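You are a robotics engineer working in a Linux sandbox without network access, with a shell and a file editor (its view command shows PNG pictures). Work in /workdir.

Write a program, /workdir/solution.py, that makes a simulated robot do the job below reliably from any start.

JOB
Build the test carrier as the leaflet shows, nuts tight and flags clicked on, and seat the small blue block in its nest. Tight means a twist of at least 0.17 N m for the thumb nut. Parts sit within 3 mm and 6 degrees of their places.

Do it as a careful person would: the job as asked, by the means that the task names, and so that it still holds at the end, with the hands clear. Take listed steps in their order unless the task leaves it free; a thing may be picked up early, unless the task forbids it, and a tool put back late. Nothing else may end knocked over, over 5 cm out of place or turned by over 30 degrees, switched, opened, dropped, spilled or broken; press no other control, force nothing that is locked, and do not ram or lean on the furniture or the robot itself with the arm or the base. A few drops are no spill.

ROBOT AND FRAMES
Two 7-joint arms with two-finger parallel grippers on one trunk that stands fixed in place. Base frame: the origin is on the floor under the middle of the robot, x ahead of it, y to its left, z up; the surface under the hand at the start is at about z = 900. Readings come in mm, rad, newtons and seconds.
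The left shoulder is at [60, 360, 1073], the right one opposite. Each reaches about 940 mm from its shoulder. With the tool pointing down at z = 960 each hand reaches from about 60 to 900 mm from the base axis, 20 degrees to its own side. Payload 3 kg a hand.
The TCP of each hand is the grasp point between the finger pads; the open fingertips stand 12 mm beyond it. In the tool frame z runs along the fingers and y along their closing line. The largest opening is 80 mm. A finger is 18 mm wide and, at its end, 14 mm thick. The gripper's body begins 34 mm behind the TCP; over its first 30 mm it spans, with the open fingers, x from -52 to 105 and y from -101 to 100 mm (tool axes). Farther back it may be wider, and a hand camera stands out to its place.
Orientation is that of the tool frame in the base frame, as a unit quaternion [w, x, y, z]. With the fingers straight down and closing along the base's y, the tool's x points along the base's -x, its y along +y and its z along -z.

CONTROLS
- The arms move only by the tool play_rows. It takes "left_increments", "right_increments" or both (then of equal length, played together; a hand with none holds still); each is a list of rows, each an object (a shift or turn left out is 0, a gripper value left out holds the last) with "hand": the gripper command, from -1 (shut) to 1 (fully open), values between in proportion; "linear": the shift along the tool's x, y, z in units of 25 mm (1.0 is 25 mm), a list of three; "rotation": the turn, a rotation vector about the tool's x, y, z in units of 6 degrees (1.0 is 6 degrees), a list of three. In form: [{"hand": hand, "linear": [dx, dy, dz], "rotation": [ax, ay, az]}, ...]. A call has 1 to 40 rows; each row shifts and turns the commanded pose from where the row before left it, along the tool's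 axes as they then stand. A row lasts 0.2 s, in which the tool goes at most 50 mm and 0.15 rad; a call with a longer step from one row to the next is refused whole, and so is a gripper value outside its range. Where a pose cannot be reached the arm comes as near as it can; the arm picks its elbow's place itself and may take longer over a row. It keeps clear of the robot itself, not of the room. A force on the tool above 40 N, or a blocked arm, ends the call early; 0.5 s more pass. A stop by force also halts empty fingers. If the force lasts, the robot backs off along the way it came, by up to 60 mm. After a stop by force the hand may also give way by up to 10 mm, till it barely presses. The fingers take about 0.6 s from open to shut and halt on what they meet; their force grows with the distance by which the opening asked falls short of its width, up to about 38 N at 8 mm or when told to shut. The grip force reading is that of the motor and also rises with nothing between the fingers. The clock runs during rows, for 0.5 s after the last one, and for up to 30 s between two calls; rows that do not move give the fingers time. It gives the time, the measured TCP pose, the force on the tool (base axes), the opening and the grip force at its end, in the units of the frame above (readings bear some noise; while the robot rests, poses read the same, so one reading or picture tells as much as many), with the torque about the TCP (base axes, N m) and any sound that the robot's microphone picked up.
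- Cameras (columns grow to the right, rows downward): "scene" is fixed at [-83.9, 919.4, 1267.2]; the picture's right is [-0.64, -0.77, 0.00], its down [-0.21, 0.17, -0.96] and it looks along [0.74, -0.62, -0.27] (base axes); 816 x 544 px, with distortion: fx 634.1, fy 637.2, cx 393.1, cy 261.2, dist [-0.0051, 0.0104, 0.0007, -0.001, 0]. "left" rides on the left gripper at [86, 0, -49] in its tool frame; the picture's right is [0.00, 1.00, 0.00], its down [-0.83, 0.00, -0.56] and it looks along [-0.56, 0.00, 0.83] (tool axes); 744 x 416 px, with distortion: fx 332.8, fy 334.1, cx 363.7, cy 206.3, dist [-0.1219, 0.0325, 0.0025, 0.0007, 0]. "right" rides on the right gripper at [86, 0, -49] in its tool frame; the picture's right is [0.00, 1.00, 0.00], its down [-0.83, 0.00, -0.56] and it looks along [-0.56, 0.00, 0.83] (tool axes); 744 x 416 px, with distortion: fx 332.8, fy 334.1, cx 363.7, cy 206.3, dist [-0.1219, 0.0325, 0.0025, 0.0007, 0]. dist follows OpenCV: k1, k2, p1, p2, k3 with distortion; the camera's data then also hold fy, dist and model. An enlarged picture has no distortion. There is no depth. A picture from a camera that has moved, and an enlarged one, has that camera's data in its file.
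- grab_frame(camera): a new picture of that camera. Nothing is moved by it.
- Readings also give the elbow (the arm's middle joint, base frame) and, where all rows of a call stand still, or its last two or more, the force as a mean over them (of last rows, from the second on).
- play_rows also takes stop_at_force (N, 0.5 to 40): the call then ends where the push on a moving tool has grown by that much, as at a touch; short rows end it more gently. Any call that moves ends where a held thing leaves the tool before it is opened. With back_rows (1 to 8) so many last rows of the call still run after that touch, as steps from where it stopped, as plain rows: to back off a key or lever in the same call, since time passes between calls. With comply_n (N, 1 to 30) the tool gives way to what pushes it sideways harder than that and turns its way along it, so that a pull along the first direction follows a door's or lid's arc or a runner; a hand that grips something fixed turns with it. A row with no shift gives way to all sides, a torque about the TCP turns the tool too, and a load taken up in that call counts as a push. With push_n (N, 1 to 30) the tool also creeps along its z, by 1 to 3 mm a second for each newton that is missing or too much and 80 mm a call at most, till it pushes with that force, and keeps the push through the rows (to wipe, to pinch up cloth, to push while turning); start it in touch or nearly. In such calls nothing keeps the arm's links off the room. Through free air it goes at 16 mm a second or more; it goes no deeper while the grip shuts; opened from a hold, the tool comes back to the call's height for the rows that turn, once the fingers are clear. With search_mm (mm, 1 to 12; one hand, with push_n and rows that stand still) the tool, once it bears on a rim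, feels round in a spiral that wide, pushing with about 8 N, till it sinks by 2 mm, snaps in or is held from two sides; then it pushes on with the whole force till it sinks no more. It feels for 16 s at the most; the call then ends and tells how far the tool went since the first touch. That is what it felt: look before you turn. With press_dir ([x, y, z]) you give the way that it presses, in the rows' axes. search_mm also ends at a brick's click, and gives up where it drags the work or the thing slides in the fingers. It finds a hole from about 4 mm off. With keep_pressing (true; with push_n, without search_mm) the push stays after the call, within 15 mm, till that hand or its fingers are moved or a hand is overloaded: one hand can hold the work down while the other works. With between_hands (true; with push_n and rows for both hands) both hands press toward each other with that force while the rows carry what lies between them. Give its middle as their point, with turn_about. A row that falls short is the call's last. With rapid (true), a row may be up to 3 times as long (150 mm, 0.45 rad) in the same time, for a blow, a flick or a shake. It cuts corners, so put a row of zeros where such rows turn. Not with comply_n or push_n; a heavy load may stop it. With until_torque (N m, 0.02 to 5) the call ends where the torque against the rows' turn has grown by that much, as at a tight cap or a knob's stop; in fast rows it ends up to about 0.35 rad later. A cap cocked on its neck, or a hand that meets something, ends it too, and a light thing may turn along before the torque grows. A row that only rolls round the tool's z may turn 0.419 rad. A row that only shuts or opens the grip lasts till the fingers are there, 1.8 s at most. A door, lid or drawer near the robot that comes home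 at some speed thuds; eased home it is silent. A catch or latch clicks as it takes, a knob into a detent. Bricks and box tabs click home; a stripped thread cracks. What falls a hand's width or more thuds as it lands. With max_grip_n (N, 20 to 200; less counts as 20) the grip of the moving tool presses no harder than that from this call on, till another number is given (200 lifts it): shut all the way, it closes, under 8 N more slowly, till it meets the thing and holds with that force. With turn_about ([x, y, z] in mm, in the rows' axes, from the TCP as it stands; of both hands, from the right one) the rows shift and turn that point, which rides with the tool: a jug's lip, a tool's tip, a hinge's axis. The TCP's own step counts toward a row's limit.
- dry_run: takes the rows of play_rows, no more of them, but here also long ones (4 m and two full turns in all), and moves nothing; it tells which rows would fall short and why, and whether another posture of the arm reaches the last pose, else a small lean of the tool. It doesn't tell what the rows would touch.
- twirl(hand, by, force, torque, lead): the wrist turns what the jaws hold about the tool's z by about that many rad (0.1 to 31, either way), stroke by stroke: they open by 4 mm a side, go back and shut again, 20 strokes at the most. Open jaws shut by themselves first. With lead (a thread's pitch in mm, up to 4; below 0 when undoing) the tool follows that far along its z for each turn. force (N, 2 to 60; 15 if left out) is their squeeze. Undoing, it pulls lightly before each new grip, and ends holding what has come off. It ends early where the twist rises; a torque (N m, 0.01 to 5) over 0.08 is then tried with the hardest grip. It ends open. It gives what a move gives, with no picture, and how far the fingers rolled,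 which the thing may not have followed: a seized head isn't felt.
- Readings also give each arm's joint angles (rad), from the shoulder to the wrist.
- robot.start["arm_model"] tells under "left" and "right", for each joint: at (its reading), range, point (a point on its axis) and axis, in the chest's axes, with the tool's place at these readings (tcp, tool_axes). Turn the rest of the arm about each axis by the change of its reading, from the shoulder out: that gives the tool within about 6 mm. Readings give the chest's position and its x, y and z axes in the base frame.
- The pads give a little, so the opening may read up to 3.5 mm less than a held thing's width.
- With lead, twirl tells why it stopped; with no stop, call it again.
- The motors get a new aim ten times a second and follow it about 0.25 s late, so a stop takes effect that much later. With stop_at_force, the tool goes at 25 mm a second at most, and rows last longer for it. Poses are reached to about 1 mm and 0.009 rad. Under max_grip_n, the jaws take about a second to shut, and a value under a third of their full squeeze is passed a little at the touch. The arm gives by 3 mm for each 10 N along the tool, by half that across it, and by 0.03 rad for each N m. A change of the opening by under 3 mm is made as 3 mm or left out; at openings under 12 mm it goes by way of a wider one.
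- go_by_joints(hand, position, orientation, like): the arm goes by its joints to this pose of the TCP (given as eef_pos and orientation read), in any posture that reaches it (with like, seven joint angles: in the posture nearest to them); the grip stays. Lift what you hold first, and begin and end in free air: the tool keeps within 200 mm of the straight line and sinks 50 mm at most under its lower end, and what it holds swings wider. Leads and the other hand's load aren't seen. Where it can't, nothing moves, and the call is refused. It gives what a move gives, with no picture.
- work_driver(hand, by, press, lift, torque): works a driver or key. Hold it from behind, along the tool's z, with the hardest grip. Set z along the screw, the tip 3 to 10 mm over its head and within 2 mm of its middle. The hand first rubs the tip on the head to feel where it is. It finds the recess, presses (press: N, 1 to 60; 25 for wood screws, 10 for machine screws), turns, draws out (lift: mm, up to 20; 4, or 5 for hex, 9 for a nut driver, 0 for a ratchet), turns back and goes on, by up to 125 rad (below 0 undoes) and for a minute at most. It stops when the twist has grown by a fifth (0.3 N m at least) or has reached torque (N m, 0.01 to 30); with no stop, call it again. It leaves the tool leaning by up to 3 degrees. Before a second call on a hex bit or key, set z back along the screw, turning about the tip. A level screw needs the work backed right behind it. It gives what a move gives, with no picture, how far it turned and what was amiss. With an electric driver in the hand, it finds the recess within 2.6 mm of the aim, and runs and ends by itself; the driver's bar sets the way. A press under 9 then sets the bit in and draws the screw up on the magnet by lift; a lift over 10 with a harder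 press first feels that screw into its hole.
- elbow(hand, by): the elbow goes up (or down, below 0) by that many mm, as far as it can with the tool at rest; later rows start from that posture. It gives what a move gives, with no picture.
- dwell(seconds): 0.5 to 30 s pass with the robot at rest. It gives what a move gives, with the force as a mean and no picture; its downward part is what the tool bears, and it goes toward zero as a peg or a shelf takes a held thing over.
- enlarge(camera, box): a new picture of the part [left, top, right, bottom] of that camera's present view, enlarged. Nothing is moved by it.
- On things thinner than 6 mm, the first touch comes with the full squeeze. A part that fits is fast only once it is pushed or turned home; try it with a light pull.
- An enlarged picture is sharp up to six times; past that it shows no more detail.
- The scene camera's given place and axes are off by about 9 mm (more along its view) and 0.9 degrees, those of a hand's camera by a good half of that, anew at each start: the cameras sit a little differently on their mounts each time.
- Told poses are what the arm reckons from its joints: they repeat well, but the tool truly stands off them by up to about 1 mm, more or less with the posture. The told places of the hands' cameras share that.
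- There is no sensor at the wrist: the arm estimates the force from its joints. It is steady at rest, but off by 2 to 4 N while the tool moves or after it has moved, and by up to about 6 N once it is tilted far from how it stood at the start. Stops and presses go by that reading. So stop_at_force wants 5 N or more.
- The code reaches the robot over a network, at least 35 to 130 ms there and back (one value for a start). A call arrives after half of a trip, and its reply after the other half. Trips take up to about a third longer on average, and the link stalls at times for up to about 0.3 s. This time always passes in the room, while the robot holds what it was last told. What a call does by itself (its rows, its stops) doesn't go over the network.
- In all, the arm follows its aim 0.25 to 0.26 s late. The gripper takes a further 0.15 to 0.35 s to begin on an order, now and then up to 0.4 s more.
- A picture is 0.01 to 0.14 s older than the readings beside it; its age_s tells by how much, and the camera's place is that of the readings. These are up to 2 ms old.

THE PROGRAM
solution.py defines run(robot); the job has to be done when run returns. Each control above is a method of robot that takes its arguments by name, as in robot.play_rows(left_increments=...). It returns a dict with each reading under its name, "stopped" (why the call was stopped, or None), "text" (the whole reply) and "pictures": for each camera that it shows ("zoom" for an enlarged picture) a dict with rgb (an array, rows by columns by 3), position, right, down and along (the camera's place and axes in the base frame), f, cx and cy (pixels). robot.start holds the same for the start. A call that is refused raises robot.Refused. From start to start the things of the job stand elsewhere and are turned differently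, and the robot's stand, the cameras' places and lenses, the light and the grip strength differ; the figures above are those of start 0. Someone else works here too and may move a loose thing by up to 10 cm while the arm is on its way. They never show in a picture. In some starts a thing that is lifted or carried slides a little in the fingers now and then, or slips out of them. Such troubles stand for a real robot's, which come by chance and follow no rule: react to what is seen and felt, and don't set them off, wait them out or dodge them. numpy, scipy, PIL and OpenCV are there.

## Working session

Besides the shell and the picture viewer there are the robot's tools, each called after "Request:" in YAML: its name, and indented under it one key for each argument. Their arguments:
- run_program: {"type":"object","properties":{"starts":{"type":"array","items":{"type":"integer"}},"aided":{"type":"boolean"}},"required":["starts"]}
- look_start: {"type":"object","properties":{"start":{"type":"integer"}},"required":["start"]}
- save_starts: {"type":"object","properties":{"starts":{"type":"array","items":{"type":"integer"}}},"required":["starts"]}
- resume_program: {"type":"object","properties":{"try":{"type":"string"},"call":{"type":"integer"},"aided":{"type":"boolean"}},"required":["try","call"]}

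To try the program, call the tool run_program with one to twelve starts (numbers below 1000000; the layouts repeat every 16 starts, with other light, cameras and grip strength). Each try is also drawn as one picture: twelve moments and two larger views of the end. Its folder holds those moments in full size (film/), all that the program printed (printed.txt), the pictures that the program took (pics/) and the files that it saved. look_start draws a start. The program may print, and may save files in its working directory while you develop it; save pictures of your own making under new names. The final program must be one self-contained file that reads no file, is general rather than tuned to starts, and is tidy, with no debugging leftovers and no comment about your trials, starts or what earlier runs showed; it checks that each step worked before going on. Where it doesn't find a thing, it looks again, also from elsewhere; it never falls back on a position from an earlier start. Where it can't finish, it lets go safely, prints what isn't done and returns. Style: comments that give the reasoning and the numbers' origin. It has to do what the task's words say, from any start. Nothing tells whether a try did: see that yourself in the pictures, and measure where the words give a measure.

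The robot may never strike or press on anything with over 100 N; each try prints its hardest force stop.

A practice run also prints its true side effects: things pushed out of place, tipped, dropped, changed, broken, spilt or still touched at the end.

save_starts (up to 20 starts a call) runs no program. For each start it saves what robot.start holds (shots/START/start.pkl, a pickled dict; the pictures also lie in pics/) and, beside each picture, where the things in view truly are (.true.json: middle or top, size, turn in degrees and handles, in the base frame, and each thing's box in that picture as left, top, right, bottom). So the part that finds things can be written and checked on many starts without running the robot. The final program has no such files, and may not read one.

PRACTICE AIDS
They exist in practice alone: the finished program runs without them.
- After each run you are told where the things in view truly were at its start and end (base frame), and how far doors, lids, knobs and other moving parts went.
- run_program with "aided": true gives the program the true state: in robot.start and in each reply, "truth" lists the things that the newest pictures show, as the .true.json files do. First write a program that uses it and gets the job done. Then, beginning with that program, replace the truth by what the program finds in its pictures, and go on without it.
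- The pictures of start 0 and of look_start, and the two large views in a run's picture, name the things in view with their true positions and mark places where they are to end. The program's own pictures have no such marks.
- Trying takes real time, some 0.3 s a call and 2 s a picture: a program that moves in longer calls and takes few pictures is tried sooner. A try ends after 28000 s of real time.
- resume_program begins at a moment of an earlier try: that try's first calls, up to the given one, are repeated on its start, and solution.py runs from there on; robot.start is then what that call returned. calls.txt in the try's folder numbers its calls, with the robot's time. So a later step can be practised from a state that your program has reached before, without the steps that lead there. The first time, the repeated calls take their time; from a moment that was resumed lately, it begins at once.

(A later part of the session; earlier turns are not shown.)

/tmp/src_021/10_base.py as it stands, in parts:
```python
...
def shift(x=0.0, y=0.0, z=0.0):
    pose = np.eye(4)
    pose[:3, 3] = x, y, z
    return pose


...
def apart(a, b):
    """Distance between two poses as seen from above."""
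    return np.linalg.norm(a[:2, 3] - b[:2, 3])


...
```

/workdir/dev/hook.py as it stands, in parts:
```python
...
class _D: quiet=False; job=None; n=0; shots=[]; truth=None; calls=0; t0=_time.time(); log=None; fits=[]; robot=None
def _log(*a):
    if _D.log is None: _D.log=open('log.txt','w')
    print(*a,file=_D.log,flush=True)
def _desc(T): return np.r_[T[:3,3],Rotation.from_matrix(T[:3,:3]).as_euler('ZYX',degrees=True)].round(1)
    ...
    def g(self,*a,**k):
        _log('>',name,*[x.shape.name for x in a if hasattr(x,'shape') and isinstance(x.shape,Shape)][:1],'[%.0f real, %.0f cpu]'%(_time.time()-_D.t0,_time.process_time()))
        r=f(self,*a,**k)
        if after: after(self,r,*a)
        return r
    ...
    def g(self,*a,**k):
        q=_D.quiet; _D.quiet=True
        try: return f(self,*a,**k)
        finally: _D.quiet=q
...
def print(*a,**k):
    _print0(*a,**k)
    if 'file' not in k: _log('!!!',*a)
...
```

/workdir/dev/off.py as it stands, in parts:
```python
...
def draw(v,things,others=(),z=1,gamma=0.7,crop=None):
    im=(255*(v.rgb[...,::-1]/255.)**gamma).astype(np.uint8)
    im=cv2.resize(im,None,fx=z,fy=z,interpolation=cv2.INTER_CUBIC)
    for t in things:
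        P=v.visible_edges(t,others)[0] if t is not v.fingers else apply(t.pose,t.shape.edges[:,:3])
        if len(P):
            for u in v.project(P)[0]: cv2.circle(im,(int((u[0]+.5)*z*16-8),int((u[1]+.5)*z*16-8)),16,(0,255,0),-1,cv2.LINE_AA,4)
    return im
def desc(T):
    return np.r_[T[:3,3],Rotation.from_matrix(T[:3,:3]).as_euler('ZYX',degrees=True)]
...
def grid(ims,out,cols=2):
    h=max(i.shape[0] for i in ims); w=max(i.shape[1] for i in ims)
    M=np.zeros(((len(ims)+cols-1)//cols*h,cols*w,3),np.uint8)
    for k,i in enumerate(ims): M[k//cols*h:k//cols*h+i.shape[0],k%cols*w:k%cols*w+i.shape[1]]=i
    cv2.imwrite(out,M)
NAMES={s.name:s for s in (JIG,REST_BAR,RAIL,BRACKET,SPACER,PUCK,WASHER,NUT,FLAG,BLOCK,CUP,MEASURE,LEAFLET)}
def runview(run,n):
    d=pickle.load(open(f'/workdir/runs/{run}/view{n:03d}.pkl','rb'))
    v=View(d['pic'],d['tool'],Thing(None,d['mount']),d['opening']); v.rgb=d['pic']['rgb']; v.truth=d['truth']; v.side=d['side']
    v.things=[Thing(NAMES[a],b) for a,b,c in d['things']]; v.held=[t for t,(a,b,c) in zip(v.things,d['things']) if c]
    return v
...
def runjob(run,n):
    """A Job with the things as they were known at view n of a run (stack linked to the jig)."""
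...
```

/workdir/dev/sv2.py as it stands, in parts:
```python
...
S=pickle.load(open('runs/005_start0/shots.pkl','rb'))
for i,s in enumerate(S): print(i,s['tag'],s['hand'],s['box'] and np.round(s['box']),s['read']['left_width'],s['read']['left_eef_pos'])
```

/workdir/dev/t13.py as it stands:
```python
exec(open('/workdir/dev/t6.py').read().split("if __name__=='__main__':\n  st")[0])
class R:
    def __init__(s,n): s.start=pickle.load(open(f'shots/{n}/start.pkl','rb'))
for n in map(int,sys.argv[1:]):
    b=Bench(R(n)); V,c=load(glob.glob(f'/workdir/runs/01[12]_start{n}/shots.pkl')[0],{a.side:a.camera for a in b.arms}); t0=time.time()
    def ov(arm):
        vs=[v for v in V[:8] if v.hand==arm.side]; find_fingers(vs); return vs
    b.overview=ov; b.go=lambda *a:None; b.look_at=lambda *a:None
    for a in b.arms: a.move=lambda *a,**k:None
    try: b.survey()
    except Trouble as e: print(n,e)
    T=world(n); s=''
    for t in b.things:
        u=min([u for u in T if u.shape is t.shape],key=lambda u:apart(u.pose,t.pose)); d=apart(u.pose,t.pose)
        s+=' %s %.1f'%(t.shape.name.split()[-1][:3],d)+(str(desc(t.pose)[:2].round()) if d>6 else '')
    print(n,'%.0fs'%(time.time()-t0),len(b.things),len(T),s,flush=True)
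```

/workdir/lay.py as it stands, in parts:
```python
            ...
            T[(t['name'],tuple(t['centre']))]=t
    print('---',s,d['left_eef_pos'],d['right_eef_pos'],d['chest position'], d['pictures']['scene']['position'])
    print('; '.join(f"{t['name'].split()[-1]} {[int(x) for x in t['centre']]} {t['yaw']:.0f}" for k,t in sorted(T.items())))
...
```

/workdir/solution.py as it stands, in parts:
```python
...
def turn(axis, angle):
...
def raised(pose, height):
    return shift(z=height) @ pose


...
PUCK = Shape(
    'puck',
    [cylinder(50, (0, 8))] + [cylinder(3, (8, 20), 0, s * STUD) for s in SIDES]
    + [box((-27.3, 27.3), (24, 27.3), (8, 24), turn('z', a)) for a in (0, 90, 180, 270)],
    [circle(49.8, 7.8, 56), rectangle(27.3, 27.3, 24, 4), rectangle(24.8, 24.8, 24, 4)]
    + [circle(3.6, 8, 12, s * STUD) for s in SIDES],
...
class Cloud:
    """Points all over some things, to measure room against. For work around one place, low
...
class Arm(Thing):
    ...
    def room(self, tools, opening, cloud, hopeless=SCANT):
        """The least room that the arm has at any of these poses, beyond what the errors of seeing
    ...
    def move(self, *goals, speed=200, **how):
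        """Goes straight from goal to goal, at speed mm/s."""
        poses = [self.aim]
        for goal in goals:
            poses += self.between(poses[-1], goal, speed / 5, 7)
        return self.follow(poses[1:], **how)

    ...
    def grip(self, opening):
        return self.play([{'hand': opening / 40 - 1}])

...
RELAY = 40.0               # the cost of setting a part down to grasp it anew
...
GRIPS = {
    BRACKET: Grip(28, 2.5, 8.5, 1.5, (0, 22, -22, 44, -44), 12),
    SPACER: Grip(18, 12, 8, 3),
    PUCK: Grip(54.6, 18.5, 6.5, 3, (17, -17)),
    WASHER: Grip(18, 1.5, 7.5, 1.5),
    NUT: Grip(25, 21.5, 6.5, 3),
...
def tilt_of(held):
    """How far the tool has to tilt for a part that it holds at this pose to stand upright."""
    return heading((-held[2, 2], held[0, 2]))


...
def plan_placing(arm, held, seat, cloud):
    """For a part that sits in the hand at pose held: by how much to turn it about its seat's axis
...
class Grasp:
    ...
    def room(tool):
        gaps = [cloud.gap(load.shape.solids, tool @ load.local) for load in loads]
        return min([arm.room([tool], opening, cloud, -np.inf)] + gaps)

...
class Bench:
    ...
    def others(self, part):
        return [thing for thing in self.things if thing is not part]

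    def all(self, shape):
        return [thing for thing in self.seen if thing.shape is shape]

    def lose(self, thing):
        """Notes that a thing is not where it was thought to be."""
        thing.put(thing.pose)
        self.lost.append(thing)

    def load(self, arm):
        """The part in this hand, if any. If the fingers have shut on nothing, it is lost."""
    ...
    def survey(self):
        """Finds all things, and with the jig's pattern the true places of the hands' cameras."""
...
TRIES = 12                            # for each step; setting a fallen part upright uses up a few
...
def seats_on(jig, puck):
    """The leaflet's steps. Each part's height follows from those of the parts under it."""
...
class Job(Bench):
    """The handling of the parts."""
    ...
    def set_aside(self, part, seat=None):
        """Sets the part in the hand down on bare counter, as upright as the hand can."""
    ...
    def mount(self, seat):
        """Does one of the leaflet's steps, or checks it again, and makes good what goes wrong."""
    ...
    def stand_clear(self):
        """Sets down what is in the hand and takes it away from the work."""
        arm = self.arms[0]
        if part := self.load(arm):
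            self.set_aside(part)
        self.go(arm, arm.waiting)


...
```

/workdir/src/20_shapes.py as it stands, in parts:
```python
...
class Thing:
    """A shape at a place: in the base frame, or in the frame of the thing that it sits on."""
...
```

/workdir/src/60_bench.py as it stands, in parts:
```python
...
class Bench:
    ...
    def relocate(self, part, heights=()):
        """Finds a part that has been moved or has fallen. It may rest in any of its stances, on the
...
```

```bash
cd /workdir; export OMP_NUM_THREADS=1 OPENBLAS_NUM_THREADS=1; (python dev/t13.py 0 1 2 3 4 5 6 7 > /tmp/o1 2>&1 &  python dev/t13.py 8 9 10 11 12 13 14 15 > /tmp/o2 2>&1; wait); cat /tmp/o1 /tmp/o2 | cut -c1-230
cat > dev/t16.py <<'E'
# offline relocate: t16.py RUN firstview shape-name x y z  (uses the run's recorded views)
exec(open('/workdir/dev/off.py').read())
def offline_relocate(run,n,name,near,out=None):
    job,v=runjob(run,n); vs=[runview(run,k) for k in range(n,n+3)]
    for w in vs: w.camera=v.camera if w.side==v.side else w.camera
    part=Thing(NAMES[name],shift(*near)); job.seen.append(part); job.lost.append(part)
    calls=[]
    def lr(place):
        calls.append(place); return vs if len(calls)<=2 else []
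    job.look_round=lr; before={t:t.pose for t in job.things}; t0=time.time()
    try: job.relocate(part); print(run,n,name,desc(part.pose).round(1),len(calls),'%.0fs'%(time.time()-t0),[(t.shape.name,desc(t.pose)[:4].round()) for t in before if apart(t.pose,before[t])>3])
    except Trouble as e: print(run,n,e)
    return [draw(w,[t for t in job.things if apart(t.pose,part.pose)<100],job.things) for w in vs]
if __name__=='__main__':
    grid(offline_relocate(sys.argv[1],int(sys.argv[2]),sys.argv[3],list(map(float,sys.argv[4:7]))),'/tmp/g.png')
E
python dev/t16.py 021_start37 12 bracket 636 180 975
```

```text
0 17s 18 18  jig 1.3 lea 1.1 cup 3.5 cup 3.7 mea 1.3 bra 1.8 res 1.8 puc 1.8 blo 3.4 nut 1.8 nut 0.8 fla 1.5 fla 1.5 rai 0.9 was 0.6 was 1.2 spa 1.5 spa 1.0
1 16s 18 18  jig 0.7 lea 0.8 cup 3.2 cup 3.0 mea 1.5 bra 1.1 res 1.1 puc 0.5 blo 0.9 nut 0.5 nut 0.4 fla 1.0 fla 1.2 rai 0.9 was 0.7 was 1.3 spa 0.8 spa 0.8
2 16s 18 18  jig 1.9 lea 1.0 cup 3.3 cup 3.1 mea 2.1 bra 2.0 res 2.0 puc 1.7 blo 1.5 nut 1.8 nut 1.4 fla 1.9 fla 1.7 rai 1.9 was 1.9 was 1.8 spa 2.0 spa 2.0
3 17s 18 18  jig 2.0 lea 1.2 cup 3.8 cup 3.7 mea 1.9 bra 2.2 res 2.2 puc 2.0 blo 1.6 nut 1.4 nut 1.7 fla 2.5 fla 2.1 rai 1.7 was 1.5 was 2.0 spa 2.5 spa 2.5
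4 17s 18 18  jig 2.1 lea 2.2 cup 4.1 cup 3.7 mea 2.4 bra 1.6 res 1.6 puc 2.0 blo 1.8 nut 1.0 nut 1.8 fla 1.8 fla 1.2 rai 1.5 was 1.9 was 1.3 spa 2.0 spa 1.4
5 16s 18 18  jig 1.3 lea 0.7 cup 2.4 cup 2.2 mea 0.9 bra 0.9 res 0.9 puc 1.0 blo 0.2 nut 0.9 nut 1.6 fla 0.8 fla 1.5 rai 0.4 was 0.6 was 0.2 spa 0.9 spa 1.3
6 16s 18 18  jig 1.7 lea 1.0 cup 1.3 cup 1.3 mea 3.5 bra 1.9 res 1.9 puc 1.6 blo 3.1 nut 1.4 nut 1.8 fla 1.4 fla 1.8 rai 1.4 was 1.5 was 1.2 spa 1.6 spa 2.4
7 16s 18 18  jig 0.8 lea 1.4 cup 1.2 cup 0.9 mea 2.0 bra 1.6 res 1.6 puc 0.4 blo 0.3 nut 0.4 nut 0.8 fla 0.9 fla 0.5 rai 0.9 was 0.6 was 1.2 spa 0.6 spa 0.5
8 16s 18 18  jig 0.5 lea 1.5 cup 3.0 cup 3.0 mea 1.0 bra 0.3 res 0.3 puc 0.3 blo 1.0 nut 0.3 nut 0.8 fla 0.0 fla 1.5 rai 0.3 was 0.4 was 0.3 spa 1.0 spa 0.3
9 16s 19 18  jig 1.4 lea 1.0 cup 2.0 cup 2.2 cup 588.3[1040. -399.] mea 1.3 bra 0.6 res 0.6 puc 1.0 blo 1.1 nut 0.9 nut 0.8 fla 1.5 fla 1.0 rai 0.8 was 0.8 was 0.9 spa 0.1 spa 0.8
10 17s 18 18  jig 0.7 lea 2.0 cup 2.1 cup 2.1 mea 0.7 bra 0.3 res 0.3 puc 0.3 blo 1.6 nut 0.5 nut 0.1 fla 0.5 fla 0.3 rai 0.4 was 0.5 was 0.4 spa 0.3 spa 0.2
11 17s 18 18  jig 0.6 lea 2.7 cup 1.0 cup 0.6 mea 0.9 bra 0.6 res 0.6 puc 0.4 blo 0.8 nut 0.4 nut 0.6 fla 0.6 fla 1.1 rai 0.6 was 0.8 was 0.4 spa 0.3 spa 0.7
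12 17s 18 18  jig 1.5 lea 1.4 cup 2.6 cup 2.9 mea 1.6 bra 2.0 res 2.0 puc 2.2 blo 1.7 nut 1.7 nut 1.5 fla 1.1 fla 1.2 rai 1.2 was 1.3 was 1.2 spa 0.4 spa 1.5
13 17s 18 18  jig 0.9 lea 0.9 cup 1.8 cup 1.6 mea 2.2 bra 1.1 res 1.1 puc 0.6 blo 2.8 nut 1.5 nut 0.8 fla 0.8 fla 1.3 rai 1.3 was 1.6 was 1.2 spa 0.5 spa 1.6
14 16s 18 18  jig 1.1 lea 0.7 cup 1.3 cup 1.3 mea 2.0 bra 2.4 res 2.4 puc 2.0 blo 1.5 nut 1.3 nut 1.2 fla 1.4 fla 1.2 rai 1.3 was 1.5 was 1.1 spa 1.5 spa 1.1
15 16s 18 18  jig 1.4 lea 1.5 cup 3.8 cup 4.0 mea 1.7 bra 1.9 res 1.9 puc 1.5 blo 0.2 nut 0.9 nut 1.2 fla 1.6 fla 1.2 rai 1.4 was 1.8 was 1.1 spa 1.1 spa 2.2
021_start37 12 bracket [630.9 196.1 900.  178.1   0.    0. ] 1 4s [('bracket rest', array([630., 262., 900.,   7.]))]
```

```bash
cd /workdir; python - <<'E'
import pickle
P={n:[float(x) for x in pickle.load(open(f'shots/{n}/start.pkl','rb'))['right_eef_pos']]+[float(x) for x in pickle.load(open(f'shots/{n}/start.pkl','rb'))['left_eef_pos']] for n in range(16)}
open('dev/layouts.py','w').write('_LAYOUTS=%r\ndef _layout(robot): return min(_LAYOUTS,key=lambda n:np.linalg.norm(np.subtract(_LAYOUTS[n],list(robot.start["right_eef_pos"])+list(robot.start["left_eef_pos"]))))\n'%P)
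print(P)
E
cat > dev/drop.py <<'E'
# ---- drop practice (dev only)
class _Done(Exception): pass
_wd0=Job.withdraw
_D.drop=0
def _wd(self,arm,way):
    part=self.load(arm)
    if part and _D.drop and len(way)>1:
        _D.drop-=1; rng=_D.rng; h=rng.uniform(35,85); tilt=rng.choice([0,0,20,40])*rng.choice([-1,1])
        top=way[-1]; p=raised(top,way[0][2,3]+h-top[2,3])
        arm.move(*[w for w in way[1:-1] if w[2,3]<p[2,3]],p,speed=60)
        q=p@shift(*rng.uniform(-10,10,2),0)@turn('y',tilt)@turn('x',rng.uniform(-6,6))
        if arm.room([q],80,Cloud(self.others(part),q))>3: arm.move(q,speed=60)
        else: tilt=0
        _log('!!! DROP',part.shape.name,'h %.0f tilt %d'%(h,tilt),_desc(part.pose))
        self.lose(part); arm.grip(GRIPS[part.shape].width+8); arm.move(p,top); return
    return _wd0(self,arm,way)
Job.withdraw=_wd
def _place_stub(self,part,seat):
    placing,cost=plan_placing(part.on,part.local,seat,Cloud(self.others(part),seat.pose))
    if cost>1.5*RELAY or abs(tilt_of(part.local))>60: return self.set_aside(part,seat)
    _log('!!! RECOVERED',part.shape.name,'tilt %.0f'%tilt_of(part.local)); self.set_aside(part); raise _Done()
def _run_drop(robot,n):
    _D.rng=np.random.default_rng(n+_SEED); job=Job(robot); job.survey(); puck,=job.all(PUCK); Job.place=_place_stub
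    seats=list({s.shape:s for s in seats_on(job.jig,puck)}.values()); _D.rng.shuffle(order:=list(range(len(seats))))
    global TRIES; TRIES=7
    for k in order:
        _D.drop=1
        if _time.time()-_D.t0>_LIMIT: break
        try: job.mount(seats[k])
        except _Done: pass
        except Trouble as e:
            print('GAVE UP',e)
            for t in list(job.lost): job.lost.remove(t); job.seen.remove(t)
            try: job.stand_clear()
            except Trouble as e: print('stand clear:',e); break
        except Exception: print(_tb.format_exc()); break
    job.stand_clear()
_run1=run
def run(robot):
    n=_layout(robot); _log('layout',n,_os.getcwd())
    if n not in _DROPS: return _run1(robot)
    try: _run_drop(robot,n)
    except Exception: print(_tb.format_exc())
    _log('END [%.0f real, %.0f cpu]'%(_time.time()-_D.t0,_time.process_time()))
E
cat > dev/mix.sh <<'E'
#!/bin/sh
# mix.sh "layouts for drop practice" seed
cd /workdir; (cat src/*.py dev/hook.py dev/layouts.py; echo "_DROPS=[$1]; _SEED=$2; _LIMIT=1700"; cat dev/drop.py) > solution.py; python -m py_compile solution.py
E
chmod +x dev/mix.sh; dev/mix.sh 8,9,11,13,14,15 0; python -m pyflakes solution.py 2>/dev/null | head
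```

```text
{0: [475.0, -101.0, 1241.7, 591.9, 307.9, 1233.5], 1: [503.2, -257.5, 1213.2, 558.8, 266.8, 1218.2], 2: [600.1, -265.9, 1166.4, 511.7, 164.5, 1207.7], 3: [569.0, -317.9, 1189.3, 531.8, 241.5, 1230.4], 4: [519.9, -78.8, 1248.1, 460.6, 291.4, 1239.6], 5: [552.4, -102.8, 1225.4, 553.0, 335.6, 1192.3], 6: [517.6, -202.7, 1221.2, 601.4, 221.0, 1219.9], 7: [565.9, -132.1, 1207.0, 531.9, 335.7, 1199.5], 8: [575.3, 0.1, 1166.3, 448.5, 410.6, 1192.9], 9: [530.4, -284.0, 1176.2, 537.1, 243.1, 1182.2], 10: [582.2, -153.9, 1249.7, 569.7, 315.0, 1176.9], 11: [627.1, -99.6, 1157.7, 422.4, 370.8, 1162.7], 12: [615.9, -248.2, 1187.5, 493.6, 204.8, 1194.5], 13: [604.7, -227.0, 1175.5, 536.2, 189.6, 1145.8], 14: [509.8, -93.6, 1205.1, 541.2, 431.4, 1180.6], 15: [600.7, -251.7, 1206.5, 623.1, 235.7, 1221.0]}
```

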